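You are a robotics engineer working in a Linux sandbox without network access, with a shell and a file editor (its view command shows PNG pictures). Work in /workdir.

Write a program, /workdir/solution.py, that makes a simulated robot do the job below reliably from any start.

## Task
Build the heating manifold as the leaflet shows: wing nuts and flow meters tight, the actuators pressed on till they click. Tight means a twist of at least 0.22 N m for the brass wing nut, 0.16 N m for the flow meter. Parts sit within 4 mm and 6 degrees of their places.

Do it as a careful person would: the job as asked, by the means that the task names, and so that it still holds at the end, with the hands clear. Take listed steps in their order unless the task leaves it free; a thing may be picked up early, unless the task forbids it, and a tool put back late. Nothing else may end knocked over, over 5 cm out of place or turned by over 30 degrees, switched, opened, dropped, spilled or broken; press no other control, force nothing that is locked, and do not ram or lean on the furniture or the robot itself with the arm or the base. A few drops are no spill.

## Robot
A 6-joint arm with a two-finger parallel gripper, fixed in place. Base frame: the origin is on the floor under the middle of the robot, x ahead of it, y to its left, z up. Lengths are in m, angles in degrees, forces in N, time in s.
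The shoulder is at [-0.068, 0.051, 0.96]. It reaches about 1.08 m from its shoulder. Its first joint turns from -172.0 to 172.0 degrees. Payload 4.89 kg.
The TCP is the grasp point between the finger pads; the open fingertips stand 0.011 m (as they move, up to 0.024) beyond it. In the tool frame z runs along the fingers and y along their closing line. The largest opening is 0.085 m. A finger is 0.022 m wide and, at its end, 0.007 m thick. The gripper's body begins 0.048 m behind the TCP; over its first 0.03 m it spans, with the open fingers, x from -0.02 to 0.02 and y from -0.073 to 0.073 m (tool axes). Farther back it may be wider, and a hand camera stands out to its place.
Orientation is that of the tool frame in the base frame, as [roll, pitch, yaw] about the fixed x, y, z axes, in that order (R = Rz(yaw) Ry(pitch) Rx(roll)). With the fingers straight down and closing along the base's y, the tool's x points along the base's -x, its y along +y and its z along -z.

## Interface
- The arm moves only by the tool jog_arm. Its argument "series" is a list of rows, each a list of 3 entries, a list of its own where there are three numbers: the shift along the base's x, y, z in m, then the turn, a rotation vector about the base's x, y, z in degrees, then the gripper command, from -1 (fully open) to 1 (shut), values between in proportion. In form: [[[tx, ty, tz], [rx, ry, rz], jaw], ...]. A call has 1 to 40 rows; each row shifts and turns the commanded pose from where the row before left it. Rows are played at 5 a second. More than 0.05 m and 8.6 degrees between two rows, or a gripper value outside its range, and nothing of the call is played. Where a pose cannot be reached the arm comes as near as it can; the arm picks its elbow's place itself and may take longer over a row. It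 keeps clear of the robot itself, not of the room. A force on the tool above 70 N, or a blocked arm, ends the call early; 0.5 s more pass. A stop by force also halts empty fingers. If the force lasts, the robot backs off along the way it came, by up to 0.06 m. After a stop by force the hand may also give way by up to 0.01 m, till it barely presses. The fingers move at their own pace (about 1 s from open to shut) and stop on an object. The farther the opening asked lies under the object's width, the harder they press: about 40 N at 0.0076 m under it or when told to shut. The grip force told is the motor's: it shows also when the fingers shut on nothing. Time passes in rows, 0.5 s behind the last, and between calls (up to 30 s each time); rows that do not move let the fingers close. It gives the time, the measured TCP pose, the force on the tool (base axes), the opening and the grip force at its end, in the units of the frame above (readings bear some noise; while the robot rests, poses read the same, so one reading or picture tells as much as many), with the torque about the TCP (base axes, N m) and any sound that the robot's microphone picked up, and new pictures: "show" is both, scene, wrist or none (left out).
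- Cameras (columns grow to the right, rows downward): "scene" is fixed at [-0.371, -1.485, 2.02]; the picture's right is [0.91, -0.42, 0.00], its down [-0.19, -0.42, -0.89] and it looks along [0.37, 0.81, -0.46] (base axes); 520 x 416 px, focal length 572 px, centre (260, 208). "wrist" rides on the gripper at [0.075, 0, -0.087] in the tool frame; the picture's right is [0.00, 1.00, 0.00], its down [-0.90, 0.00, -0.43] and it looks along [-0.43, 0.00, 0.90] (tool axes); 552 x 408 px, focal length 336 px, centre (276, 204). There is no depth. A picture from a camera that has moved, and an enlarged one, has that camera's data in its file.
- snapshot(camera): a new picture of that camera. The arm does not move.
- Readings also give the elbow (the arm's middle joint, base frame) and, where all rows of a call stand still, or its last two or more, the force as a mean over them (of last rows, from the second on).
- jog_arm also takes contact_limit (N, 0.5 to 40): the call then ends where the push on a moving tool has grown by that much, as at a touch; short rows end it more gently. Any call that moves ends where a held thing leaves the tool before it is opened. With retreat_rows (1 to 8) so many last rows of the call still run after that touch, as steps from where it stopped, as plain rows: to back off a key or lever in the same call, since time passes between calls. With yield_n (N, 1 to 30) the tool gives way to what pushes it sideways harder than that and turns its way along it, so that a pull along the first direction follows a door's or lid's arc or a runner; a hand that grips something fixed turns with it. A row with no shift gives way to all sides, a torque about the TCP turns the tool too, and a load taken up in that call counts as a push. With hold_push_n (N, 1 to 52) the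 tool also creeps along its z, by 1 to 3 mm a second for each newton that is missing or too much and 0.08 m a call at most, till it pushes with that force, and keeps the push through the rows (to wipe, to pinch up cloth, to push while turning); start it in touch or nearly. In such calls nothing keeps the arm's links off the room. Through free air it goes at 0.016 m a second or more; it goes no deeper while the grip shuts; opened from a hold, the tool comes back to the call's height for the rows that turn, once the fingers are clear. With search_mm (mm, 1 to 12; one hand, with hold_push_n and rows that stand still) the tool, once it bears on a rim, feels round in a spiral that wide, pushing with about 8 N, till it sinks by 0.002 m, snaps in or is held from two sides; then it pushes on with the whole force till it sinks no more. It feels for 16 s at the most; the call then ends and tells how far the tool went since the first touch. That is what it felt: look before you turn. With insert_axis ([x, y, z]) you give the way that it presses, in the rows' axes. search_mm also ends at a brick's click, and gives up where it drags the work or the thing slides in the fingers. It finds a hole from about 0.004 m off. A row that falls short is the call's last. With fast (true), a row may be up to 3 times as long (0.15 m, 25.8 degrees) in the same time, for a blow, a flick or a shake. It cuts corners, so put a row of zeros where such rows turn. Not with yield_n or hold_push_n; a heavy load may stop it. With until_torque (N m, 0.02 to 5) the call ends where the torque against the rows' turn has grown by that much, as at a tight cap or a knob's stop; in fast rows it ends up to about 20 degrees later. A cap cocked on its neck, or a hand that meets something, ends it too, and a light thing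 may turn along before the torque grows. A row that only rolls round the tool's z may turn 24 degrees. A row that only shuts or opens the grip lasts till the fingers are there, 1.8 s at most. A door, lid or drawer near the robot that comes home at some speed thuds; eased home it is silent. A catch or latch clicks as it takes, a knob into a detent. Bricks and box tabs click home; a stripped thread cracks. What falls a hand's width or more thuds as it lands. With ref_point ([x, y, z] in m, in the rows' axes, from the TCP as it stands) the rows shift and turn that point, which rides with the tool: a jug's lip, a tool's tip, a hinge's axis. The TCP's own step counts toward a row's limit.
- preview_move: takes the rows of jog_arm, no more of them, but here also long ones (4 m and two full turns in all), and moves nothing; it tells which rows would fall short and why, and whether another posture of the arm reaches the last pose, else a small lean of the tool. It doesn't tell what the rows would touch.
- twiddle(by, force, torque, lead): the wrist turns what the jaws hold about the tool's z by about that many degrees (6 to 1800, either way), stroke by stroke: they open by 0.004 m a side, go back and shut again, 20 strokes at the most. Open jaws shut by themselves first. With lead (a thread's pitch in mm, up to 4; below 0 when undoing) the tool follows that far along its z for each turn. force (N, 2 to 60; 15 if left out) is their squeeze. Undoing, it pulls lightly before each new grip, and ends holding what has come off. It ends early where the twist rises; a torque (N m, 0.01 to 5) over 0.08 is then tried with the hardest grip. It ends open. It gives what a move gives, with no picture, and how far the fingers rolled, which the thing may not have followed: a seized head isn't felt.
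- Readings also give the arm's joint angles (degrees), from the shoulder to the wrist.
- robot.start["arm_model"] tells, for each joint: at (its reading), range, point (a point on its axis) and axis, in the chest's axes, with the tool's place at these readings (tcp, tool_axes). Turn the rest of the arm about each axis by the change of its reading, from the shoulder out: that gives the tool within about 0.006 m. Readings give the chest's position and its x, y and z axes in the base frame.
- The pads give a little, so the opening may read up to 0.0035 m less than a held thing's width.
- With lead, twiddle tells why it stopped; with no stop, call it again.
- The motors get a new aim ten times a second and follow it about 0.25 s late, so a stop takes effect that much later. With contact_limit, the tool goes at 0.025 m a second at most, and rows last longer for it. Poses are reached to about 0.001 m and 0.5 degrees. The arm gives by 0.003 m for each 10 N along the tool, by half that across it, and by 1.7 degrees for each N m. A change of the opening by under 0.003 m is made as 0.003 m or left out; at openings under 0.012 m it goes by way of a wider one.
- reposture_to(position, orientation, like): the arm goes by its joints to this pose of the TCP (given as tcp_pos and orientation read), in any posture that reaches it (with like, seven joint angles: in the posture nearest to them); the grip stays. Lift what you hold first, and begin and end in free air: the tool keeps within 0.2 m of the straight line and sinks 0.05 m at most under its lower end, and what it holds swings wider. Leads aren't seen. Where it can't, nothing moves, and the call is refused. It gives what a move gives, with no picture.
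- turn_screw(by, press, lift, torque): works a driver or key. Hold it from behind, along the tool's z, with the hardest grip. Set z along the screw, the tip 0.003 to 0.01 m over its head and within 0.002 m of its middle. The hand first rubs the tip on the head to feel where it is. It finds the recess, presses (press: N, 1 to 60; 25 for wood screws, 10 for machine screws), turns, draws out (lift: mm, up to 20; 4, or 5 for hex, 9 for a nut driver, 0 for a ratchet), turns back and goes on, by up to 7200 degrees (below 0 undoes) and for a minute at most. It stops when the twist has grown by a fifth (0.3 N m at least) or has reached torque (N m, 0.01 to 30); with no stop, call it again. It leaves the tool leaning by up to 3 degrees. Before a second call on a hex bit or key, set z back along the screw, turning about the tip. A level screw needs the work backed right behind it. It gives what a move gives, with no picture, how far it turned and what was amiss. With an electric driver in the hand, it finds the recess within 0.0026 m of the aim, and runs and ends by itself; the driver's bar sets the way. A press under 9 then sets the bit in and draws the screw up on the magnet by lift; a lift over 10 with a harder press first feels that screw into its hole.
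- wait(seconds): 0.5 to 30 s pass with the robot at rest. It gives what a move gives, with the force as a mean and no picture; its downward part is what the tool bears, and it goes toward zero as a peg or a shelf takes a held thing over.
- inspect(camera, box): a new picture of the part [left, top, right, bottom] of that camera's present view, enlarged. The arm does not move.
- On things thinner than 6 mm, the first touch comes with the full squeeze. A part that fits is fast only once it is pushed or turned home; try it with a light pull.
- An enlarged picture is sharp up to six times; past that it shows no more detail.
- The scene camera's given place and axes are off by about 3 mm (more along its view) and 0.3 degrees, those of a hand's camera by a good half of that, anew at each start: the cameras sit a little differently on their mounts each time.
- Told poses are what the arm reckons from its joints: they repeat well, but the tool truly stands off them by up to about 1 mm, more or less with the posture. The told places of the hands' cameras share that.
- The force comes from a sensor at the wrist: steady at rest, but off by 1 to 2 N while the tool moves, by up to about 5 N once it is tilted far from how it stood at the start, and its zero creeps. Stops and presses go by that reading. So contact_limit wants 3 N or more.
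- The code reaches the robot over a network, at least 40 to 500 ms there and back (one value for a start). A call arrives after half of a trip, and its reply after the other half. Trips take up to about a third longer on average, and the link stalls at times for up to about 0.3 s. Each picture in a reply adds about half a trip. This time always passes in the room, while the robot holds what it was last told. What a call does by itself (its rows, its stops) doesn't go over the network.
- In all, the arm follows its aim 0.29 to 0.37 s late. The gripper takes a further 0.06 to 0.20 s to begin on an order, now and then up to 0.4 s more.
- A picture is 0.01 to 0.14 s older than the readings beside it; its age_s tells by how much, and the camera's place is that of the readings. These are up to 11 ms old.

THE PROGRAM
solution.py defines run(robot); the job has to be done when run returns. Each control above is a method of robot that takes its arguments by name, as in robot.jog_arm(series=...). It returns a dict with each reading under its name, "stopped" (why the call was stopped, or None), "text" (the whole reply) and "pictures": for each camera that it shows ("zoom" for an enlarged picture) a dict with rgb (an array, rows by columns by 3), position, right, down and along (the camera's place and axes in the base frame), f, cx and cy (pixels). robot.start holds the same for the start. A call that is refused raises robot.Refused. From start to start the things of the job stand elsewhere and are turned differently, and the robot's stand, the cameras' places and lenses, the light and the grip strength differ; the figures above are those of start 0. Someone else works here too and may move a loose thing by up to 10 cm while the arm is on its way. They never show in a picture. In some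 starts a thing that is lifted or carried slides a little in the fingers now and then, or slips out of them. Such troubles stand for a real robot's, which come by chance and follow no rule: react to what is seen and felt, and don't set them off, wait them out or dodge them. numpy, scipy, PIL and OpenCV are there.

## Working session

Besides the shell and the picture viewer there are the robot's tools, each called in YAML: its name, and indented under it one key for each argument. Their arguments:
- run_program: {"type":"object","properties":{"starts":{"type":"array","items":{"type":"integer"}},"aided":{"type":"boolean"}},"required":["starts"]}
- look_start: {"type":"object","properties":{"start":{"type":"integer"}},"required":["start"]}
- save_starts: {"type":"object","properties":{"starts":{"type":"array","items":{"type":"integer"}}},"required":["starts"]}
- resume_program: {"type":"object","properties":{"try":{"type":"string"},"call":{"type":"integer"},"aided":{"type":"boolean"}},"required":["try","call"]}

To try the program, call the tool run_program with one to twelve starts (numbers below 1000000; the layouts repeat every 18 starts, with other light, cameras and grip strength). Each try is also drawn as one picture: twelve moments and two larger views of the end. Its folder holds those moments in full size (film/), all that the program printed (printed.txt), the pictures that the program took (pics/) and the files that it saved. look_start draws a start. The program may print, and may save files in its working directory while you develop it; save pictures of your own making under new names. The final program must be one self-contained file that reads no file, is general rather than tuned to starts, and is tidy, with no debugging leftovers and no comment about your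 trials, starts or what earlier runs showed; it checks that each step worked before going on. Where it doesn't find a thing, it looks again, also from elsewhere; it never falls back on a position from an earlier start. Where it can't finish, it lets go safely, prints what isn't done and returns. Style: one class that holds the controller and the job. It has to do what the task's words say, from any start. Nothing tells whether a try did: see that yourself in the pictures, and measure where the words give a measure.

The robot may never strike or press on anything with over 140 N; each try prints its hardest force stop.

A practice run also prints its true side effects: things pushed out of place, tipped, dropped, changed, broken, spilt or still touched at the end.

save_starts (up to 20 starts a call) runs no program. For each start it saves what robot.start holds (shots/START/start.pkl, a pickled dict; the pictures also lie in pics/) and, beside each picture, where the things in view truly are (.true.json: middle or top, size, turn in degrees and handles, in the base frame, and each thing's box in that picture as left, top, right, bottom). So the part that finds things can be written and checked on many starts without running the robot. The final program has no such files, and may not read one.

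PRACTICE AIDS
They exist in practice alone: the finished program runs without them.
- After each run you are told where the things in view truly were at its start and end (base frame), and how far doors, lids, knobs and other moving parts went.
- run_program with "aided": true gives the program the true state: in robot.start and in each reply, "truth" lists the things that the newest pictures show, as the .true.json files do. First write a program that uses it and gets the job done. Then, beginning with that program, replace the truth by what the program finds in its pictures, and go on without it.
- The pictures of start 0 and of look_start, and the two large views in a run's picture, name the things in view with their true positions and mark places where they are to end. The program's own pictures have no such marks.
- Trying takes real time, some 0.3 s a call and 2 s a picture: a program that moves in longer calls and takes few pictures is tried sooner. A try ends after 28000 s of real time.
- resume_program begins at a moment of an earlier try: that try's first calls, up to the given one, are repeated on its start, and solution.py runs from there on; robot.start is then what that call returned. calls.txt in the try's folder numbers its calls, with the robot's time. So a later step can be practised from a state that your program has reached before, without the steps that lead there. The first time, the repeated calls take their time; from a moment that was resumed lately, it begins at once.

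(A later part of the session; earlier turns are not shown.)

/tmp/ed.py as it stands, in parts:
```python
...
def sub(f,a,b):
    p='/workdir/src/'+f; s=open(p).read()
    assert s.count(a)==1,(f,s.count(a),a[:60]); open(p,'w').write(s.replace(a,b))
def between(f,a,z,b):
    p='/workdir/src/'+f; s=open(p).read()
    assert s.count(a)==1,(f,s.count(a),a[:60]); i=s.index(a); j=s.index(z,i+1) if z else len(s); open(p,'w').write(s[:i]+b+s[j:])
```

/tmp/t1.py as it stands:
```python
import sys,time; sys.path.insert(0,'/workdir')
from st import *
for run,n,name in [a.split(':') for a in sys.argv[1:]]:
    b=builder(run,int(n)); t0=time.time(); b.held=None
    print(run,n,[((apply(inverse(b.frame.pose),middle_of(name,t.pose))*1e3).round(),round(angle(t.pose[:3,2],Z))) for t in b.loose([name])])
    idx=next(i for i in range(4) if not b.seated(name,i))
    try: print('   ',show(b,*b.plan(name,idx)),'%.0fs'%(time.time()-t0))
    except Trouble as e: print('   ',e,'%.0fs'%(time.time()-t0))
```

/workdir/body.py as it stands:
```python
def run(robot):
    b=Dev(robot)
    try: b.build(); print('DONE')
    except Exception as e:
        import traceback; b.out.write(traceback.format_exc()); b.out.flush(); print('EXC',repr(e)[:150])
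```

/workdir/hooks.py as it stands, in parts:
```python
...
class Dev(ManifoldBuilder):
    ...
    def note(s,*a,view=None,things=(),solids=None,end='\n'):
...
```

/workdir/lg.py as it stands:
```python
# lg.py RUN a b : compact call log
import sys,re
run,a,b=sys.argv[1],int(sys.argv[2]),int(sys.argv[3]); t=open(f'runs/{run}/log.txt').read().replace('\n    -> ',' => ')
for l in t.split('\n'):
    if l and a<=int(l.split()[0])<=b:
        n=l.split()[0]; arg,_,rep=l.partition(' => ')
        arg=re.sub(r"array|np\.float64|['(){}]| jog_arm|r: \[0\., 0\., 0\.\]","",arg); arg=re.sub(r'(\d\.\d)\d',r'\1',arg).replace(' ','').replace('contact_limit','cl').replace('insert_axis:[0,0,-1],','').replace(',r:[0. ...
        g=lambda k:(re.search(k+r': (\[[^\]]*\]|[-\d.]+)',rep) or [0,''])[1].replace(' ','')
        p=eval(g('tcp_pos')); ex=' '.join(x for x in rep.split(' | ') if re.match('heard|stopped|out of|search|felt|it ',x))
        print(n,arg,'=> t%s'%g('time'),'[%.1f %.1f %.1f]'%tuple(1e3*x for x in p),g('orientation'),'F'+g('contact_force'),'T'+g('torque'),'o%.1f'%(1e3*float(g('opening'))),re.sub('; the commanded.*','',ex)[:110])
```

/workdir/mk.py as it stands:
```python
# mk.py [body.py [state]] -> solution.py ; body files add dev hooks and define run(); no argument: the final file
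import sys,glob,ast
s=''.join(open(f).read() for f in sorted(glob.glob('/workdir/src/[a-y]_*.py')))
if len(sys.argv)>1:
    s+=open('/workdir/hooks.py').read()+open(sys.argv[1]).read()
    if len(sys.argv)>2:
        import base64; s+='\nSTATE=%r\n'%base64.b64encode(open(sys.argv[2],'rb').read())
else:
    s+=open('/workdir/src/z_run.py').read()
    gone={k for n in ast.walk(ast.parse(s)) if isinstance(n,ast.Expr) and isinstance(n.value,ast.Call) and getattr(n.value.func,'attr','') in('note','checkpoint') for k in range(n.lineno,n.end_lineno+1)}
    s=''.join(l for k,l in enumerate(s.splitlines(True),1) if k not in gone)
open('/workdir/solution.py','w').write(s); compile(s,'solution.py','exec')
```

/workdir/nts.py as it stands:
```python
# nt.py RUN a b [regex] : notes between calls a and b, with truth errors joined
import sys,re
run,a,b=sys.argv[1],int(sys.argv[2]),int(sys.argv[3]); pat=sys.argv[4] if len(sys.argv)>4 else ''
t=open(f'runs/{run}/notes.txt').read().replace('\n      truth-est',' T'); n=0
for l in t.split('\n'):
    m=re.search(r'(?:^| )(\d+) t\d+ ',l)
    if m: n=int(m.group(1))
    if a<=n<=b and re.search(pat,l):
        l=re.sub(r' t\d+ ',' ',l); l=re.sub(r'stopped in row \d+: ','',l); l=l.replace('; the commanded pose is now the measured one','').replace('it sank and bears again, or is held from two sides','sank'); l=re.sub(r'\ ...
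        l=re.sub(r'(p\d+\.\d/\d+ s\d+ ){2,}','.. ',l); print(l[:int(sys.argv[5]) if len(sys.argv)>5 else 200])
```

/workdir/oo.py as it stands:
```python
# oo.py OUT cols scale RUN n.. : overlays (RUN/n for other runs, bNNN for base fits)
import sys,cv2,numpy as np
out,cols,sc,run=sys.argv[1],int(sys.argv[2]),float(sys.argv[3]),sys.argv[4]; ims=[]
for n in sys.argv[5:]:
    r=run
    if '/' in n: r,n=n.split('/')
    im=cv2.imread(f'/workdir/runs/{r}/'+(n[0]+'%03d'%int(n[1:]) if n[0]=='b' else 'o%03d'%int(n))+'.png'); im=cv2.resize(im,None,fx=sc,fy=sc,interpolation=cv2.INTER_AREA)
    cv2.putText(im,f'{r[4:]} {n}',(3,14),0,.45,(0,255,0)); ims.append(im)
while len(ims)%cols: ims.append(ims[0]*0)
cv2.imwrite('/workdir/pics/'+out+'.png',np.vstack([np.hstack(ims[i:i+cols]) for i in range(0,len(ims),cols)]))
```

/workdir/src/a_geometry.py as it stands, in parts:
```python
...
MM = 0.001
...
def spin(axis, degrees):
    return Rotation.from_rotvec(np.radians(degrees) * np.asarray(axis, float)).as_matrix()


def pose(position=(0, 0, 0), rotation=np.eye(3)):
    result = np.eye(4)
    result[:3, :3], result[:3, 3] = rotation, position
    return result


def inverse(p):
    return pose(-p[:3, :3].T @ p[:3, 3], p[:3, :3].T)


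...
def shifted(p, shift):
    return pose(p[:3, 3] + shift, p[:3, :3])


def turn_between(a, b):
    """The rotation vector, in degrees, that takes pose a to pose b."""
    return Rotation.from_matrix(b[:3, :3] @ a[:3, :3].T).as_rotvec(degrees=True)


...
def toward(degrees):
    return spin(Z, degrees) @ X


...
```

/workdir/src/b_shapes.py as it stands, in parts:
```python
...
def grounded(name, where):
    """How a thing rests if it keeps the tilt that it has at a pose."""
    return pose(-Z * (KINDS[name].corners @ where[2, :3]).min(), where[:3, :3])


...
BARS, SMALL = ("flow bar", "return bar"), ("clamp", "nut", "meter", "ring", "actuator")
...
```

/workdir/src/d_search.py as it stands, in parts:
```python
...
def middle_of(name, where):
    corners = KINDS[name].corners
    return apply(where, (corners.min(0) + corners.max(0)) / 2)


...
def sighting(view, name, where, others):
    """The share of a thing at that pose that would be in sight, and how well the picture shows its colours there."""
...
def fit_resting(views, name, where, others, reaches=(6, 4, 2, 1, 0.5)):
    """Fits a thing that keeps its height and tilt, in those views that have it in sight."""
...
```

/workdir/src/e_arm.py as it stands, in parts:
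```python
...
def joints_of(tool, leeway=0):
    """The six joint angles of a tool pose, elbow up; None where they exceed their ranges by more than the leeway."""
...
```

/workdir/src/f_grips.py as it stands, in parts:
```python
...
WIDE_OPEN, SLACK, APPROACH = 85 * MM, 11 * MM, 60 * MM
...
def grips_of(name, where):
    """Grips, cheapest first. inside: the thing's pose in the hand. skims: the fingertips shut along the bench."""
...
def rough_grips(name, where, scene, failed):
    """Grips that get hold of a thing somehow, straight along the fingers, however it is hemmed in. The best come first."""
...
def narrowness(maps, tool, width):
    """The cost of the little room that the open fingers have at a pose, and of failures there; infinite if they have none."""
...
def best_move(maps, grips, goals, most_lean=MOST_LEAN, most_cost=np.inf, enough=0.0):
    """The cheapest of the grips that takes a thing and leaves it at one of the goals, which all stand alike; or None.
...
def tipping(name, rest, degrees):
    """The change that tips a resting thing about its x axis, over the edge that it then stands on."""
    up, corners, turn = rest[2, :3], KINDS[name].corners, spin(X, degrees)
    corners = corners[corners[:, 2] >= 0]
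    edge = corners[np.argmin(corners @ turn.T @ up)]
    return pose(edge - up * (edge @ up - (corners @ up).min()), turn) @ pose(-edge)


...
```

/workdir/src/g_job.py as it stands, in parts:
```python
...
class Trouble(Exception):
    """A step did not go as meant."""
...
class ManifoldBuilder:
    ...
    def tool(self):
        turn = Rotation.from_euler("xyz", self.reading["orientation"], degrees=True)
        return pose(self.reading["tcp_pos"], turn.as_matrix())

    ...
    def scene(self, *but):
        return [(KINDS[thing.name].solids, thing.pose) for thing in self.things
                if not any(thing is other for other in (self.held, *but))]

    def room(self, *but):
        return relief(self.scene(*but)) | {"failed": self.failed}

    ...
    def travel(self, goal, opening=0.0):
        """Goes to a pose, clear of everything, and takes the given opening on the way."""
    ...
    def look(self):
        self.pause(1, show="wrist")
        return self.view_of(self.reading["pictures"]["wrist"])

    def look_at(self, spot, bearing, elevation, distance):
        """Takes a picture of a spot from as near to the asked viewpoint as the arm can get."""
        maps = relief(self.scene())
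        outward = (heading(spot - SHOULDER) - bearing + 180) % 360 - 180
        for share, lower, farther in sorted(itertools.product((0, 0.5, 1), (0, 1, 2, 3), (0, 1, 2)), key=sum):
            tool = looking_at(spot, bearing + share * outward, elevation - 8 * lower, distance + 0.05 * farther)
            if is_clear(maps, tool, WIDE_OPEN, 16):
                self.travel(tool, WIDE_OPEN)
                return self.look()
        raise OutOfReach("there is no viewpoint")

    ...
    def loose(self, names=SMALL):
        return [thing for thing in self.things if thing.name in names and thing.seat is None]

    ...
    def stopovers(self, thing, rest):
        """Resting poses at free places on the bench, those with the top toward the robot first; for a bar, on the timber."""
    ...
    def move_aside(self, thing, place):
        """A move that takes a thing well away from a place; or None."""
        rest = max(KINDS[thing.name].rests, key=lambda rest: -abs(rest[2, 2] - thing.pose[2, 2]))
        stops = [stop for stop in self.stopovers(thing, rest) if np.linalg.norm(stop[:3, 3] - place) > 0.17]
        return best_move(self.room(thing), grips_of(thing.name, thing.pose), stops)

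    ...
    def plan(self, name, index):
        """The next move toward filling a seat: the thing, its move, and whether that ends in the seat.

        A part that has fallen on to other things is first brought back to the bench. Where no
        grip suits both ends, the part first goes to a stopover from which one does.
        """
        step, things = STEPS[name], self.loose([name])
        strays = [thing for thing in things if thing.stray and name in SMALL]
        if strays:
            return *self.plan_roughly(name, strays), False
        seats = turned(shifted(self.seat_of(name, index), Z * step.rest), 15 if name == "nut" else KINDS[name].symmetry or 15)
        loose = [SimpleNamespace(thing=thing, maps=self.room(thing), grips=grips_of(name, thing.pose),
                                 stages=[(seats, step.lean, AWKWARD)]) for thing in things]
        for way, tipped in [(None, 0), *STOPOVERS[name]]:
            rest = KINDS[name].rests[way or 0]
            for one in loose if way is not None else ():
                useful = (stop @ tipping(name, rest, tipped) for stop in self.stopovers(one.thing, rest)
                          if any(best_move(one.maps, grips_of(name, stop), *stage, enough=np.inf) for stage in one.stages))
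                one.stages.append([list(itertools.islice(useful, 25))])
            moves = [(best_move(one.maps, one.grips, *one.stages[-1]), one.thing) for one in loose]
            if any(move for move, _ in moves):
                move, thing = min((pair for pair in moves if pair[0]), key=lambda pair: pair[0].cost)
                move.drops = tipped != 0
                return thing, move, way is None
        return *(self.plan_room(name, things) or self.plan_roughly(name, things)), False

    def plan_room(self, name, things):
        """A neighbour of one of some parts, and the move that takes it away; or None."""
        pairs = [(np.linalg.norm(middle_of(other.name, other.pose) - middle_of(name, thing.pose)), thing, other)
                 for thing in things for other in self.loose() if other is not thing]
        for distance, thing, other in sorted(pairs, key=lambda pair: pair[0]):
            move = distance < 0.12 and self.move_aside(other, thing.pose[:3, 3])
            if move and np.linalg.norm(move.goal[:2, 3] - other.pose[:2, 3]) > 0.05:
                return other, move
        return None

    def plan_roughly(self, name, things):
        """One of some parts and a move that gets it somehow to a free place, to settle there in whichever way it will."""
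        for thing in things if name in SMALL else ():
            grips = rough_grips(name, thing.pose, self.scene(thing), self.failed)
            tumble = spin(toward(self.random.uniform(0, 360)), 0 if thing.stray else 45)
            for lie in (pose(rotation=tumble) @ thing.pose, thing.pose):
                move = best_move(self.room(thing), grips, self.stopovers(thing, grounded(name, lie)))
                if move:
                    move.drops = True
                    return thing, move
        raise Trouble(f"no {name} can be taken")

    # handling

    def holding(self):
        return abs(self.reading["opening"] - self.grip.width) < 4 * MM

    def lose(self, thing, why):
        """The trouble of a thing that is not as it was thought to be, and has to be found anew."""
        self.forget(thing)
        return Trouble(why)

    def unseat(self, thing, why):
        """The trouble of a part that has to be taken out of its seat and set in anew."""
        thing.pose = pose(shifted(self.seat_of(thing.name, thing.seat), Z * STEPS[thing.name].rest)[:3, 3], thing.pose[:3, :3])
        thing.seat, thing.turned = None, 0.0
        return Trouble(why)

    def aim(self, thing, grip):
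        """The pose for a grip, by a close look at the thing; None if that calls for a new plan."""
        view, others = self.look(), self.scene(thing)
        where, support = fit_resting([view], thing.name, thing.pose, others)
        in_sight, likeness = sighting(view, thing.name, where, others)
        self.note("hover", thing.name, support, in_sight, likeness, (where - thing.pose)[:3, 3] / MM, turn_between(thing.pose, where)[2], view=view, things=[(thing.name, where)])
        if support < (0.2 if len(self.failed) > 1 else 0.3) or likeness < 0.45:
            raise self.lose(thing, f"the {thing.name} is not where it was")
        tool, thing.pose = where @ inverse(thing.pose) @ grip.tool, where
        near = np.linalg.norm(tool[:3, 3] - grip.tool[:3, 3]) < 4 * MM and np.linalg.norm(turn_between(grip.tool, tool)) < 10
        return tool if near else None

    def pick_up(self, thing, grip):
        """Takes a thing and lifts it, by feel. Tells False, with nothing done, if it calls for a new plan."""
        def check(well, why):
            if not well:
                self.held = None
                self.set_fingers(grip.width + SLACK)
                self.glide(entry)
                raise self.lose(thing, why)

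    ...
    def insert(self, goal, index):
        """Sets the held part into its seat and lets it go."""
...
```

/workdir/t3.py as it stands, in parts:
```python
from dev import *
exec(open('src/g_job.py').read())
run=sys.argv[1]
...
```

```bash
cd /workdir && python3 nts.py 030_start29 148 160 | cut -c1-150; python3 nts.py 030_start30 196 222 'plan|hover|TROUBLE|put|taken|inhand|base|found nut' | cut -c1-150;  python3 nts.py 030_start35 94 112 'plan|hover|TROUBLE|put|taken|inhand|base|found nut'| cut -c1-150; python3 nts.py 030_start32 325 560 'plan|hover|TROUBLE|put|taken|inhand|base|AGAIN|in meter'| cut -c1-330; python3 - <<'E'
import glob,re,numpy as np
for f in sorted(glob.glob('runs/030*/notes.txt')):
    t=open(f).read(); print(f[9:16],[(int(a),float(b)) for a,b in re.findall(r'(\d+) t\d+ base ([\d.]+)',t) if float(b)<.3])
E
```

```text
148 plan nut 1 nut final 45 3.28
150 hover nut 0.74 1.00 0.8507626 [-0.3 0.3 -0.1] 2.04 T nut [0.2 0.6 -0.3]
152 taken nut 0.65 [-0.6 -0.2 0. ] T nut [0.3 -0.2 -0.3]
156 inhand nut 0.48 [0.5 -0.3 0. ] T nut [-0.2 -0.8 -1. ]
156 base 0.17 [1.2 0.3 -0. ] 0.09 T frame [0.2 -0.2 0.3]
158 base 0.64 [-0. 0.2 -0. ] -0.01 T frame [0.2 -0.2 0.3]
160 TROUBLE the nut has left the hand
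197 plan nut 1 nut final 30 3.80
199 hover nut 0.74 1.00 0.8982944 [1.1 1.1 -0.1] -1.70 T nut [-0.1 0.1 -0.3]
201 taken nut 0.72 [0.7 -0.3 -0. ] T nut [-0.1 0. -0.3]
205 inhand nut 0.61 [0.1 -0.2 1.8] T nut [-0.8 0.6 0. ]
205 base 0.17 [-0.3 0. -0. ] -0.06 T frame [0.1 0.6 0.3]
207 base 0.61 [0.3 0.6 -0. ] 0.04 T frame [0.1 0.6 0.3]
209 TROUBLE the nut has left the hand
212 base 0.57 [-0. 0.1 -0. ] 0.14 T frame [-0.2 0.1 0.3]
94 plan nut 0 nut final 38 3.34
96 hover nut 0.68 1.00 0.9431705 [-1.9 -0.3 -0.1] -6.39 T nut [0.3 1. -0.3]
98 taken nut 0.68 [0.1 0.2 -0. ] T nut [0.4 -0.1 -0.3]
100 TROUBLE the nut has left the hand
103 base 0.58 [0.5 0.3 -0. ] 0.13 T frame [1.5 -1.6 0.5]
stock actuator 0.48 0.91430706 | stock actuator 0.74 0.9877315 | stock actuator 0.74 0.98197603 | stock nut 0.43 0.7478787 | 107 found nut 0.55 [499.7
111 found nut 0.55 [498.6 316.3]
111 plan nut 0 nut final 37 3.64
326 inhand meter 0.64 [-0.1 0. 0. ] T meter [-0.2 0.4 -0.1]
328 put meter 0.07
330 plan meter 2 meter final 38 2.99
332 hover meter 0.52 1.00 0.86123437 [-2.2 0.6 0. ] 0.89 T meter [0.8 -0.8 0.4]
334 taken meter 0.42 [0.3 -0.2 -0. ] T meter [0.4 -0.9 0.4]
338 inhand meter 0.43 [-0.4 0.5 0. ] T meter [-0. -0.6 0.1]
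338 base 0.44 [0.2 -0.4 0. ] -0.00 T frame [0.4 -1.6 0.1]
3.0,-3.4:3.5 0.2,0.2:2.6 -1.6,-1.6:2.5 -1.8,0.3:3.5 1.0,-0.7:3.2 -0.1,1.8:3.2 1.5,1.3:2.0 -0.2,-2.1:3.6 2.5,-1.1:3.4 -2.1,1.6:3.4 0.5,-2.6:3.5 2.4,1.6:2.3 0.3,3.7:3.1 -2.9,-0.8:3.6 402 AGAIN meter
405 inhand meter 0.39 [-0.1 0.1 0. ] T meter [-0.5 -0.5 0.3]
405 base 0.43 [0.1 0.3 0. ] -0.09 T frame [0.2 -1.2 0.1]
3.0,-3.1:3.3 -0.3,-0.5:3.0 1.3,0.9:1.8 -0.7,1.6:3.3 1.2,-0.8:3.3 -1.7,-0.3:3.3 -0.3,-1.9:3.4 1.2,3.4:2.9 -2.0,1.3:3.3 3.1,-0.8:3.2 -1.9,-2.3:2.3 1.8,-3.0:3.2 2.4,2.0:2.2 -0.6,2.8:3.5 471 AGAIN meter
474 inhand meter 0.46 [0.2 0. 1.2] T meter [-0.2 -0.5 0.1]
474 base 0.45 [0.1 0.2 -0. ] -0.06 T frame [0.1 -1.4 0.1]
2.8,-3.6:3.4 0.3,-0.3:2.9 -0.6,1.2:3.2 -0.7,-0.7:3.0 1.4,1.3:1.8 1.4,-1.1:3.3 -2.5,0.5:3.3 -0.2,-1.6:3.2 -2.5,-2.6:2.4 -0.5,2.3:3.2 1.8,1.0:2.0 -0.2,-3.0:3.5 1.4,1.0:2.1 1.3,1.7:2.2 539 AGAIN meter
540 TROUBLE the meter did not go into its seat
543 inhand meter 0.48 [-0.2 -0.4 -0. ] T meter [0.6 -0.9 0.2]
546 put meter -0.06
550 base 0.56 [-0.9 -0.8 -0. ] -0.02 T frame [-0. -1.5 0.1]
554 plan meter 2 meter final 38 2.99
556 hover meter 0.53 1.00 0.8576865 [1.3 -0.6 0. ] -1.37 T meter [0.6 -0. -0.6]
558 taken meter 0.41 [0.2 0.2 0. ] T meter [0.2 -0.1 -0.6]
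start26 [(521, 0.27), (536, 0.0), (536, 0.22), (552, 0.0), (552, 0.25), (711, 0.0)]
start27 [(589, 0.0), (589, 0.26), (604, 0.0), (604, 0.27), (618, 0.29), (711, 0.0)]
start29 [(156, 0.17), (702, 0.0), (702, 0.28), (733, 0.28), (858, 0.0)]
start30 [(205, 0.17), (424, 0.29), (487, 0.0), (487, 0.28), (502, 0.0), (502, 0.25), (516, 0.26), (597, 0.0)]
start31 [(183, 0.27), (335, 0.28), (411, 0.21), (474, 0.0), (489, 0.0)]
start32 [(583, 0.21), (643, 0.24), (711, 0.28), (727, 0.23), (788, 0.26), (811, 0.0)]
start33 [(692, 0.29), (707, 0.0), (707, 0.21), (740, 0.28), (807, 0.0)]
start35 [(119, 0.29), (543, 0.0), (543, 0.28), (557, 0.2), (557, 0.24)]
```

```bash
cd /workdir && python3 - <<'E'
import glob,re,numpy as np
for name in ('meter','nut','actuator','ring','clamp'):
  print(name)
  for f in sorted(glob.glob('runs/030*/notes.txt')+glob.glob('runs/028*/notes.txt')):
    t=open(f).read(); out=[]
    for m in re.finditer(r'((?:-?[\d.]+,-?[\d.]+:-?[\d.]+ )+)\d+ t\d+ in '+name,t):
        T=np.array([[float(x) for x in re.split('[,:]',s)] for s in m[1].split()])
        if name=='meter': out.append('/'.join('%.1f'%(T[:,2].max()-z) for z in T[:,2])+'(%.1f)'%np.hypot(*T[-1,:2]))
        else: out.append('%d:%.1f'%(len(T),T[-1,2]))
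    print('  ',f[5:16],' '.join(out))
E
python3 oo.py a 4 0.68 030_start32 338 b338 405 562 030_start29/b156 030_start30/b205 030_start26/b536 030_start31/b411
```

```text
meter
   028_start14 
   028_start3/ 0.0/2.8(0.3) 0.0/2.7(0.8) 0.0/2.7(0.9) 0.0/2.4(0.6)
   028_start5/ 0.0/3.0(0.4) 0.0/3.1(0.3) 0.0/3.0(0.4) 0.0/2.9(0.7)
   028_start6/ 0.0/2.8(0.7) 0.0/2.8(0.6) 0.0/2.3(0.5) 0.0/2.5(0.6)
   028_start7/ 0.0/3.1(0.7) 0.0/3.1(0.6) 0.0/3.3(0.5) 0.0/3.1(0.8)
   028_start9/ 0.0/0.8/0.3/3.1(1.7) 0.0/2.2(0.4) 0.0/0.6/0.2/0.4/2.9(1.5) 0.0/3.1(0.3)
   030_start26 0.0/3.3(0.5) 0.0/2.6(0.4) 0.0/2.9(0.5) 0.0/2.4(0.7)
   030_start27 0.0/2.8(1.1) 0.0/2.5(0.5) 0.1/0.4/0.4/0.3/0.4/0.7/0.0/0.5/0.2/0.5/0.2/0.2/2.9(3.3) 0.0/3.0(0.9)
   030_start29 0.0/3.4(0.5) 0.0/2.7(0.4) 0.0/3.6(0.4) 0.0/2.3(1.0)
   030_start30 0.0/2.2(0.8) 0.0/2.7(0.6) 0.0/2.9(0.5) 0.0/4.0(1.0)
   030_start31 0.0/2.5(0.2) 0.0/2.7(0.3) 0.0/4.9(0.8) 0.1/0.3/0.1/0.0/0.1/2.6(1.8)
   030_start32 0.0/3.8(0.4) 0.0/3.5(0.4) 0.0/0.4/0.3/2.9(1.4) 0.0/2.6(0.5)
   030_start33 0.0/2.4(0.5) 0.0/2.7(0.2) 0.0/3.6(0.1) 0.0/2.7(0.7)
   030_start35 0.0/2.7(0.4) 0.0/2.6(0.4) 0.0/2.8(0.3) 0.0/0.3/0.1/2.6(1.0)
nut
   028_start14 
   028_start3/ 2:-1.2 2:-0.1
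   028_start5/ 3:-0.8 2:-0.3
   028_start6/ 2:0.6 5:0.3
   028_start7/ 2:-0.5 2:-0.3
   028_start9/ 10:1.8 2:-0.1
   030_start26 3:0.6 2:0.2
   030_start27 2:-1.0 2:-0.2
   030_start29 2:-0.5 2:-0.4
   030_start30 11:1.5
   030_start31 2:0.2 2:0.7
   030_start32 4:-0.1 2:-0.6
   030_start33 5:-0.7 2:-0.8
   030_start35 5:-0.2 2:-0.3
actuator
   028_start14 
   028_start3/ 2:-1.7 2:-1.1 2:0.1 2:-1.0
   028_start5/ 2:-2.7 7:0.8 2:1.1 2:1.9
   028_start6/ 2:-0.8 2:-0.3 2:0.6 2:0.1
   028_start7/ 2:-1.3 2:-1.7 2:-1.1 2:-0.4
   028_start9/ 2:-1.1 2:0.6 2:-2.0
   030_start26 2:0.3 2:-0.1 2:-0.8 2:-1.7
   030_start27 2:-1.3 2:-1.0 2:-0.3 2:-0.9
   030_start29 2:-0.8 2:-1.4 2:-1.2 2:-1.5
   030_start30 2:-1.5 2:0.4 2:-0.4 2:-1.1
   030_start31 2:-0.1 2:0.1
   030_start32 2:-1.2 2:-1.0 2:-1.2 2:-1.6
   030_start33 2:-1.4 2:-1.5 2:-1.2 2:-0.6
   030_start35 2:-1.5 4:-0.6 2:-0.8 2:-0.6
ring
   028_start14 
   028_start3/ 1:0.4 1:-0.0 1:0.1 1:0.6
   028_start5/ 1:-0.4 1:-0.7 1:1.7 1:-0.3
   028_start6/ 1:-0.2 1:-0.1 1:-0.2 1:0.2
   028_start7/ 2:-0.3 1:0.0 1:0.0 1:0.2
   028_start9/ 1:0.1 1:0.4 14:0.0 1:-0.1
   030_start26 1:0.3 1:0.5 1:0.7 1:0.5
   030_start27 1:-0.0 1:0.2 1:0.1 1:0.1
   030_start29 1:0.3 1:0.3 1:0.3 1:0.3
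   030_start30 1:0.1 1:-0.1 1:0.2 1:0.1
   030_start31 1:0.4 1:0.4 1:0.8 1:0.7
   030_start32 1:0.1 1:-0.1 1:-0.0 1:-0.4
   030_start33 1:-0.4 1:-0.1 1:-0.1 1:0.6
   030_start35 1:0.6 1:-0.1 1:0.1 1:0.3
clamp
   028_start14 
   028_start3/ 1:-0.9 1:-0.9
   028_start5/ 1:-2.2 1:-2.1
   028_start6/ 3:-1.7 1:-1.6
   028_start7/ 1:-1.2 1:-1.3
   028_start9/ 5:-3.0 1:4.8
   030_start26 1:-1.2 1:-0.6
   030_start27 1:1.0 1:-1.4
   030_start29 1:-1.1 1:-1.2
   030_start30 1:-1.1 1:-1.4
   030_start31 1:-0.7 1:-1.3
   030_start32 1:-1.5 1:-1.6
   030_start33 1:-1.9 1:-1.7
   030_start35 2:-1.7 1:-1.3
```

View /workdir/pics/a.png

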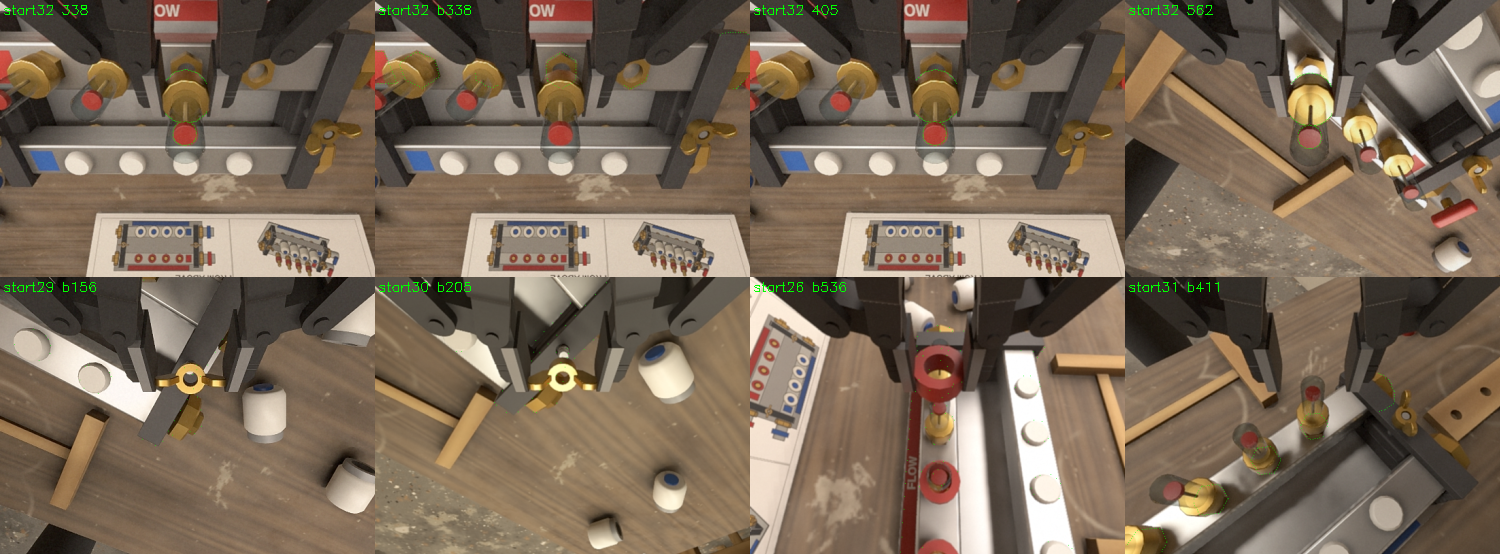

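```bash
cd /workdir && python3 lg.py 030_start26 172 176 | cut -c1-260; python3 lg.py 030_start26 185 187 | cut -c1-260; echo; python3 lg.py 030_start33 90 94 | cut -c1-260;  python3 nts.py 030_start33 88 116 'plan|hover|TROUBLE|put|taken|inhand|found nut'| cut -c1-150; echo; python3 lg.py 030_start35 96 100 | cut -c1-260; python3 nts.py 030_start29 526 605 'plan|hover|TROUBLE|put|taken|inhand|found meter|tray'| cut -c1-150; python3 nts.py 030_start33 602 625 'plan|hover|TROUBLE|put|taken|inhand|found meter|tray'| cut -c1-150;  python3 nts.py 030_start33 284 400 'plan|TROUBLE|put|found nut|tray'| cut -c1-150
```

```text
172 n14,d:[269.4,-378.7,-92.2],r:[0.0,0.3,81.6],jaw:-0.1 => t430.5 [750.2 292.1 825.1] [179.9,-0.1,4.2] F[-0.2,0.1,0.5] T[-0.02,-0.03,-0.01] o49.3 
173 show:wrist,n1,d:[0.,0.,0.],jaw:-0.1 => t431.6 [750.2 292.2 825.2] [179.9,-0.1,4.2] F[0.1,0.6,0.6] T[-0.09,0.02,-0.01] o49.3 
174 cl:6,n3,d:[-0.4,1.2,-60.6],r:[0.0,0.1,6.9],jaw:-0.1 => t434.5 [749.4 294.7 785.0] [179.9,0.0,8.2] F[0.1,0.3,1.0] T[-0.03,-0.01,0.01] o49.3 out of reach, approached as far as the arm can: row 3 (row 3: joint 6 at its end (1 is at the shoulder); short
175 n1,d:[0.,0.,0.],jaw:-0.1 => t435.6 [749.5 294.7 785.1] [179.9,0.0,8.2] F[0.2,0.0,1.0] T[0.01,0.02,0.01] o49.3 
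176 n2,d:[0.3,-2.1,39.5],r:[0.1,0.0,-3.8],jaw:-0.1 => t436.9 [749.4 292.2 824.1] [180.0,-0.1,4.3] F[0.2,0.2,0.6] T[-0.02,0.02,-0.01] o49.3 
185 show:wrist,n1,d:[0.,0.,0.],jaw:-0.1 => t458.6 [747.2 293.6 828.3] [-180.0,-14.8,-166.3] F[0.0,0.0,0.1] T[-0.01,-0.02,0.01] o49.3 
186 cl:6,n3,d:[0.1,-0.6,-60.7],r:[-0.0,0.1,-1.4],jaw:-0.1 => t462.1 [747.5 292.7 767.6] [180.0,-15.0,-167.8] F[0.0,0.3,0.8] T[-0.04,-0.05,0.02] o49.3 
187 show:wrist,n1,d:[0.,0.,0.],jaw:1.0 => t463.8 [747.5 292.7 767.8] [180.0,-15.0,-167.8] F[0.5,0.2,1.2] T[-0.06,-0.01,0.02] o38.7 

90 show:wrist,n1,d:[0.,0.,0.],jaw:-0.1 => t227.4 [812.3 494.1 824.3] [-179.9,0.3,-18.2] F[0.7,1.3,0.5] T[-0.17,0.1,-0.01] o49.8 
91 cl:6,n2,d:[-0.5,-1.8,-59.7],r:[-0.2,-0.2,-7.],jaw:-0.1 => t230.9 [811.2 492.5 764.9] [180.0,-0.2,-24.9] F[0.4,1.1,0.8] T[-0.15,0.07,0.0] o49.8 
92 show:wrist,n1,d:[0.,0.,0.],jaw:1.0 => t232.9 [811.3 492.6 765.0] [180.0,-0.3,-24.9] F[0.6,0.9,0.7] T[-0.13,0.1,-0.01] o0.0 
93 n1,d:[0.,0.,0.],jaw:-0.1 => t235.0 [811.2 492.5 765.0] [180.0,-0.3,-24.9] F[0.6,1.1,0.5] T[-0.14,0.1,0.0] o49.8 
94 n2,d:[1.0,2.0,59.6],r:[0.1,0.2,6.6],jaw:-0.1 => t236.3 [811.8 494.9 823.8] [179.9,0.0,-18.4] F[0.6,0.9,-0.5] T[-0.13,0.09,-0.01] o49.8 
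88 plan nut 0 nut STOPOVER 0 2.13
90 hover nut 0.76 1.00 0.93998504 [0.3 -0.4 -0.1] -6.94 T nut [0.4 0.3 -0.3]
94 TROUBLE the fingers missed the nut
101 found nut 0.56 [773.4 540.2]
101 found nut 0.33 [1063.5 419.6]
101 found nut 0.27 [1126. 444.]
101 plan nut 0 nut STOPOVER 23 1.78
103 hover nut 0.70 1.00 0.97540635 [-0.6 -1.9 -0.1] -2.83 T nut [0. 1.2 -0.3]
105 taken nut 0.64 [0.2 0.8 -0. ] T nut [0. 0.2 -0.3]
109 inhand nut 0.81 [-0.6 0.3 3.9] T nut [0.8 -0.8 -0.8]
112 put nut 0.44
114 plan nut 0 nut final 30 3.50
116 hover nut 0.75 1.00 0.9574569 [2.4 -0.8 -0.1] 2.08 T nut [1.3 -0.8 -0.3]
116 plan nut 0 nut STOPOVER 0 9.00

96 show:wrist,n1,d:[0.,0.,0.],jaw:-0.1 => t203.8 [501.8 320.0 826.2] [-179.7,37.7,59.1] F[-0.9,0.1,1.2] T[0.07,-0.14,0.07] o49.7 
97 cl:6,n3,d:[0.0,-1.6,-60.1],r:[0.0,-0.3,-6.6],jaw:-0.1 => t207.1 [502.1 319.0 765.6] [179.9,37.7,52.3] F[-0.9,-0.2,1.1] T[0.1,-0.14,0.06] o49.7 
98 show:wrist,n1,d:[0.,0.,0.],jaw:1.0 => t209.0 [502.2 319.0 765.7] [179.9,37.6,52.3] F[-0.8,0.0,1.3] T[0.06,-0.17,0.08] o38.7 
99 cl:15,n1,d:[0.,0.,4.],jaw:1.0 => t210.1 [502.3 318.9 770.0] [179.9,37.6,52.3] F[-1.4,0.1,0.3] T[0.02,-0.17,0.1] o38.7 
100 cl:15,n2,d:[-0.0,0.0,31.],jaw:1.0 => t211.7 [501.8 318.7 795.4] [179.9,37.6,52.3] F[-1.0,-0.4,0.4] T[0.06,-0.13,0.03] o13.5 stopped in row 2: the held thing left the tool
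526 plan meter 3 meter STOPOVER 18 1.22
528 hover meter 0.10 0.35 0.36994606 [7.3 -5.9 0. ] -3.33 T meter [-12. 4.5 0.4]
528 TROUBLE the meter is not where it was
stock ring 0.73 1.0 | stock ring 0.72 1.0 | stock ring 0.61 1.0 | stock ring 0.61 0.80966216 | stock ring 0.71 1.0 | stock ring 0.84 1.0 | stock ring 
549 stray? meter 0.77 [306.1 710.3 751.2]
stock ring 0.76 1.0 | stock ring 0.85 1.0 | stock ring 0.64 1.0 | stock ring 0.79 1.0 | 559 found meter 0.49 [305.9 710.4]
563 plan meter 3 meter ROUGH 25 1.34
570 TROUBLE the meter has left the hand
stock ring 0.54 1.0 | stock ring 0.73 1.0 | stock ring 0.75 1.0 | stock ring 0.71 0.9367117 | 577 found meter 0.49 [301.3 722.2]
581 found meter 0.47 [300.3 721.9]
stock ring 0.81 1.0 | stock ring 0.82 1.0 | stock ring 0.87 1.0 | stock ring 0.75 1.0 | 591 found meter 0.55 [301.1 722.7]
595 found meter 0.44 [300.6 722. ]
595 stray? meter 0.80 [301.2 722.8 751.6]
stock ring 0.73 1.0 | stock ring 0.83 1.0 | stock ring 0.65 1.0 | stock ring 0.81 1.0 | 605 found meter 0.55 [301. 722.8]
605 plan meter 3 meter STOPOVER 8 0.54
602 plan meter 3 meter STOPOVER 8 0.06
604 hover meter 0.60 1.00 0.940412 [3.5 1. 0. ] -1.69 T meter [-1.2 0.1 0.4]
606 taken meter 0.47 [0.1 1.1 -0. ] T meter [0.1 0.2 0.4]
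610 inhand meter 0.63 [-0.2 -0.1 0. ] T meter [-0.5 -0.7 0.2]
612 put meter 0.35
614 plan meter 3 meter final 38 3.19
616 hover meter 0.17 1.00 0.6611085 [-2.5 -1.4 0. ] -5.09 T meter [-2.5 -1.8 0.4]
616 TROUBLE the meter is not where it was
stock ring 0.62 1.0 | stock ring 0.74 1.0 | stock ring 0.74 1.0 | 623 found meter 0.60 [204.4 645.8]
623 plan meter 3 meter final 38 3.19
625 hover meter 0.55 1.00 0.8396687 [0.1 -0.1 0. ] 1.28 T meter [0.9 0. 0.4]
284 plan nut 1 nut ROUGH 38 2.48
293 put nut -4.37
stock actuator 0.64 0.9420847 | stock actuator 0.58 0.96245366 | stock actuator 0.62 0.91558367 | stock actuator 0.62 0.96828544 | 299 found nut 0.51 
303 found nut 0.49 [581.3 375.7]
stock actuator 0.75 0.9342721 | stock actuator 0.71 0.946511 | stock actuator 0.59 0.9405411 | stock actuator 0.45 0.87660384 | 313 found nut 0.51 [58
317 found nut 0.51 [581.8 376.3]
317 plan nut 1 nut final 37 3.64
319 plan nut 1 nut ROUGH 29 2.20
327 put nut -5.53
stock actuator 0.64 0.8181041 | stock actuator 0.56 0.8792676 | stock actuator 0.58 0.83868533 | stock actuator 0.65 0.93290603 | 333 found nut 0.55 [
337 found nut 0.55 [559.6 397.7]
337 plan nut 1 nut STOPOVER 8 1.88
339 plan nut 1 nut STOPOVER 0 1.92
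349 put nut 0.31
351 plan nut 1 nut final 37 3.34
353 plan nut 1 nut ROUGH 14 2.80
358 TROUBLE the fingers missed the nut
stock actuator 0.65 0.76721317 | stock actuator 0.62 0.850348 | stock actuator 0.62 0.8070536 | stock actuator 0.61 0.9047597 | 365 found nut 0.61 [58
365 plan nut 1 nut final 30 3.80
367 plan nut 1 nut ROUGH 13 1.96
376 put nut 1.11
stock actuator 0.57 0.8084369 | stock actuator 0.80 0.96531713 | stock actuator 0.60 0.88324326 | stock actuator 0.61 0.96075803 | 382 found nut 0.71 
382 plan nut 1 nut final 45 3.28
384 plan nut 1 nut STOPOVER 45 5.72
395 put nut 0.14
```

```bash
cd /workdir && export OMP_NUM_THREADS=1 OPENBLAS_NUM_THREADS=1 && cp -r src /tmp/src_030 && cat > /tmp/e11.py <<'E'
import sys; sys.path.insert(0,'/tmp')
from ed import *
sub('g_job.py','''                self.travel(tool, WIDE_OPEN)
''','''                self.travel(tool, 0.0 if self.held else WIDE_OPEN)
''')
between('g_job.py','''        view, others = self.look(), self.scene(thing)
        where, support = fit_resting([view], thing.name, thing.pose, others)
''','''    def pick_up(''','''        view, others = self.look(), self.scene(thing)
        if sighting(view, thing.name, thing.pose, others)[0] < 0.6:
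            return grip.tool
        where, support = fit_resting([view], thing.name, thing.pose, others)
        for bearing in range(0, 360, 60) if support < 0.4 else ():
            found = fit_resting([view], thing.name, shifted(thing.pose, toward(bearing) * 8 * MM), others)
            where, support = found if found[1] > support else (where, support)
        likeness = sighting(view, thing.name, where, others)[1]
        self.note("hover", thing.name, support, 1.0, likeness, (where - thing.pose)[:3, 3] / MM, turn_between(thing.pose, where)[2], view=view, things=[(thing.name, where)])
        if support < (0.2 if len(self.failed) > 1 else 0.3) or likeness < 0.2:
            raise self.lose(thing, f"the {thing.name} is not where it was")
        tool, thing.pose = where @ inverse(thing.pose) @ grip.tool, where
        near = np.linalg.norm(tool[:3, 3] - grip.tool[:3, 3]) < 4 * MM and np.linalg.norm(turn_between(grip.tool, tool)) < 10
        return tool if near and joints_of(tool, 1) is not None else None

''')
sub('g_job.py','''                useful = (stop @ tipping(name, rest, tipped) for stop in''','''                useful = (shifted(stop @ tipping(name, rest, tipped), Z * 5.5 * MM * (tipped != 0)) for stop in''')
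sub('g_job.py','''        return *(self.plan_room(name, things) or self.plan_roughly(name, things)), False
''','''        return *(self.plan_roughly(name, things) or self.plan_room(name, things)), False
''')
sub('g_job.py','''        if strays:
            return *self.plan_roughly(name, strays), False
''','''        if strays:
            return *(self.plan_roughly(name, strays) or self.plan_room(name, strays)), False
''')
between('g_job.py','''    def plan_room(self''','''    # handling''','''    def plan_roughly(self, name, things):
        """One of some parts and a move that gets it somehow to a free place; or None.

        A part that has room enough, but lies in a way that suits no grip, is let tumble there.
        """
        for thing in things if name in SMALL else ():
            maps, neat = self.room(thing), grips_of(name, thing.pose)
            hemmed_in = thing.stray or neat and all(narrowness(maps, grip.tool, grip.width) == np.inf for grip in neat)
            tumble = spin(toward(self.random.uniform(0, 360)), 0 if hemmed_in else 45)
            grips = rough_grips(name, thing.pose, self.scene(thing), self.failed)
            for lie in (pose(rotation=tumble) @ thing.pose, thing.pose):
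                move = best_move(maps, grips, self.stopovers(thing, grounded(name, lie)))
                if move:
                    move.drops = True
                    return thing, move
        return None

    def plan_room(self, name, things):
        """A neighbour of one of some parts, and the move that takes it away."""
        pairs = [(np.linalg.norm(middle_of(other.name, other.pose) - middle_of(name, thing.pose)), thing, other)
                 for thing in things for other in self.loose() if other is not thing]
        for distance, thing, other in sorted(pairs, key=lambda pair: pair[0]):
            move = distance < 0.12 and self.move_aside(other, thing.pose[:3, 3])
            if move and np.linalg.norm(move.goal[:2, 3] - other.pose[:2, 3]) > 0.05:
                return other, move
        raise Trouble(f"no {name} can be taken")

''')
E
python3 /tmp/e11.py; timeout 550 python3 /tmp/t1.py 030_start29:224:nut 030_start33:168:nut 030_start33:358:nut 030_start33:284:nut 030_start27:145:nut 030_start29:292:nut 030_start35:100:nut; cat /tmp/t3.py
```

```text
030_start29 224 [(array([284.,  40.,   8.]), 90)]
    nut drop w37 cost3.0/4.8 lean0->61 tip[288.  42.  -0.] y[ 0.52 -0.85 -0.  ] goal tilt 31 2s
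030_start33 168 [(array([253., -84.,   8.]), 90), (array([266., 162.,   6.]), 119)]
    nut drop w37 cost3.0/4.8 lean0->61 tip[254. -88.  -1.] y[-0.92 -0.39  0.  ] goal tilt 31 3s
030_start33 358 []
    no nut can be taken 0s
030_start33 284 [(array([253., -84.,   8.]), 90)]
    nut drop w37 cost3.0/4.8 lean0->61 tip[254. -89.  -1.] y[-0.95 -0.3  -0.  ] goal tilt 31 2s
030_start27 145 [(array([275., 231.,   8.]), 90)]
    nut stop w34 cost10.2/10.5 lean22->22 tip[270. 233.   6.] y[ 0.81  0.58 -0.  ] goal tilt 90 2s
030_start29 292 [(array([281.,  22.,   8.]), 90)]
    nut final w38 cost2.0/5.6 lean38->53 tip[281.  24.   8.] y[0.95 0.32 0.  ] goal tilt 0 0s
030_start35 100 [(array([ 233., -147.,    8.]), 90), (array([345.,  48.,   8.]), 90)]
    nut final w38 cost1.7/3.5 lean30->60 tip[346.  46.   7.] y[0.97 0.25 0.  ] goal tilt 0 0s
import sys,time; sys.path.insert(0,'/workdir')
from st import *
rng=np.random.default_rng(1)
def first_state(run,name):
    for f in sorted(glob.glob(f'runs/{run}/state*.pkl'),key=lambda f:int(f.split('state')[-1][:-4])):
        b=builder(run,int(f.split('state')[-1][:-4]))
        if b.open_seats() and b.open_seats()[0][0]==name and b.loose([name]): return b
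for run in sys.argv[2:]:
  for name,rot in [('clamp',spin(Y,90)),('clamp',spin(Y,180)),('nut',spin(X,180)),('nut',spin(X,119)),('actuator',spin(X,180)),('flow bar',spin(X,90)),('return bar',spin(X,-90)),('return bar',spin(X,90))]:
    if not re.search(sys.argv[1],name) if (re:=__import__('re')) else 0: continue
    b=first_state(run,name)
    if b is None: continue
    b.held=None
    for t in b.loose([name])[1:]: b.forget(t)
    t=b.loose([name])[0]; c=flat(t.pose[:3,3])+Z*BENCH
    if 'bar' in name: t.pose=pose(c+Z*.02,t.pose[:3,:3])@resting((18,18),90*np.sign(rot[2,1]))
    else: t.pose=as_resting(name,pose(c,spin(Z,rng.uniform(0,360)))@grounded(name,pose(rotation=rot)))
    t0=time.time()
    try: print(run[4:],round(angle(t.pose[:3,2],Z)),show(b,*b.plan(name,b.open_seats()[0][1])),'%.0fs'%(time.time()-t0),flush=True)
    except Trouble as e: print(run[4:],round(angle(t.pose[:3,2],Z)),e,'%.0fs'%(time.time()-t0),flush=True)
```

```bash
cd /workdir && sed -i "s/^DROPS={/DROPS={'flow bar':.25,'return bar':.25,/" body3.py && python3 mk.py body3.py && cat drops.py | head -40
```

```text
# drops.py RUN.. : what followed each drop / slip
import sys,re,pickle,glob,numpy as np
NM={'bar clamp':'clamp','lock ring':'ring','brass wing nut':'nut','flow meter':'meter','valve actuator':'actuator','flow bar':'flow bar','return bar':'return bar'}
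for run in sys.argv[1:]:
    t=open(f'runs/{run}/notes.txt').read(); ev=re.findall(r'(?:^| )(\d+) t\d+ (DROP .*|TROUBLE .*|GAVEUP .*|STRAY .*|plan .*|in .*)',t,re.M)
    V={int(f.split('/v')[-1][:-4]):f for f in glob.glob(f'runs/{run}/v*.pkl')}; line=None
    for n,e in ev:
        n=int(n); slip='left the' in e
        if e.startswith('DROP') or slip:
            if line: print(line[:330])
            name=e.split()[1] if not slip else last
            def seen(ns):
                S=set()
                for k in ns:
                    d=pickle.load(open(V[k],'rb')); F=np.linalg.inv(d['scene'][0][1])
                    S|={(tuple(int(x) for x in (F@np.r_[q['centre'],1])[:3]*1e3),q.get('tilt',0)) for q in d['truth'] if NM.get(q['name'])==name}
                return S,d
            S,d=seen([k for k in sorted(V) if k>n][:7]); F=np.linalg.inv(d['scene'][0][1])
            b=pickle.load(open(V[max(k for k in V if k<=n)],'rb')); d0=pickle.load(open(V[min(k for k in V if k>n)],'rb'))
            old=[(F@p)[:3,3]*1e3 for m,p,s in d0['scene'] if m==name]
            new=[s for s in S if all(np.linalg.norm(np.array(s[0])[:2]-o[:2])>(40 if name in('meter','actuator') else 15) for o in old)]
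            line='%s %d %s -> %s:'%(run[4:],n,('SLIP '+name) if slip else re.sub(r'\.\d|\. |  +',' ',e[5:]).replace('  ',' '),str(new[:1])[2:-2])
        elif line:
            s=e.replace('TROUBLE ','!').replace('the ','').replace('fingers ','')
            s={'plan':lambda:s.split()[-3][0]+s.split()[-2],'STRAY':lambda:'S'+''.join(s.split()[-0:0])+re.search(r'0\.\d+',s)[0]}.get(s.split()[0],lambda:s[:22])()
            line+=' '+s+';'
            if e.startswith(('in ','GAVEUP')): print(re.sub(r'((?:[^;]+;){1,4}?)\1+',r'(\1)*',line)[:330]); line=None
        elif e.startswith(('TROUBLE','GAVEUP')): print('   ',run[4:],n,e[:70])
        if e.startswith('plan'): last=' '.join(e.split()[1:3]) if 'bar' in e else e.split()[3]
    if line: print(line[:330])
```

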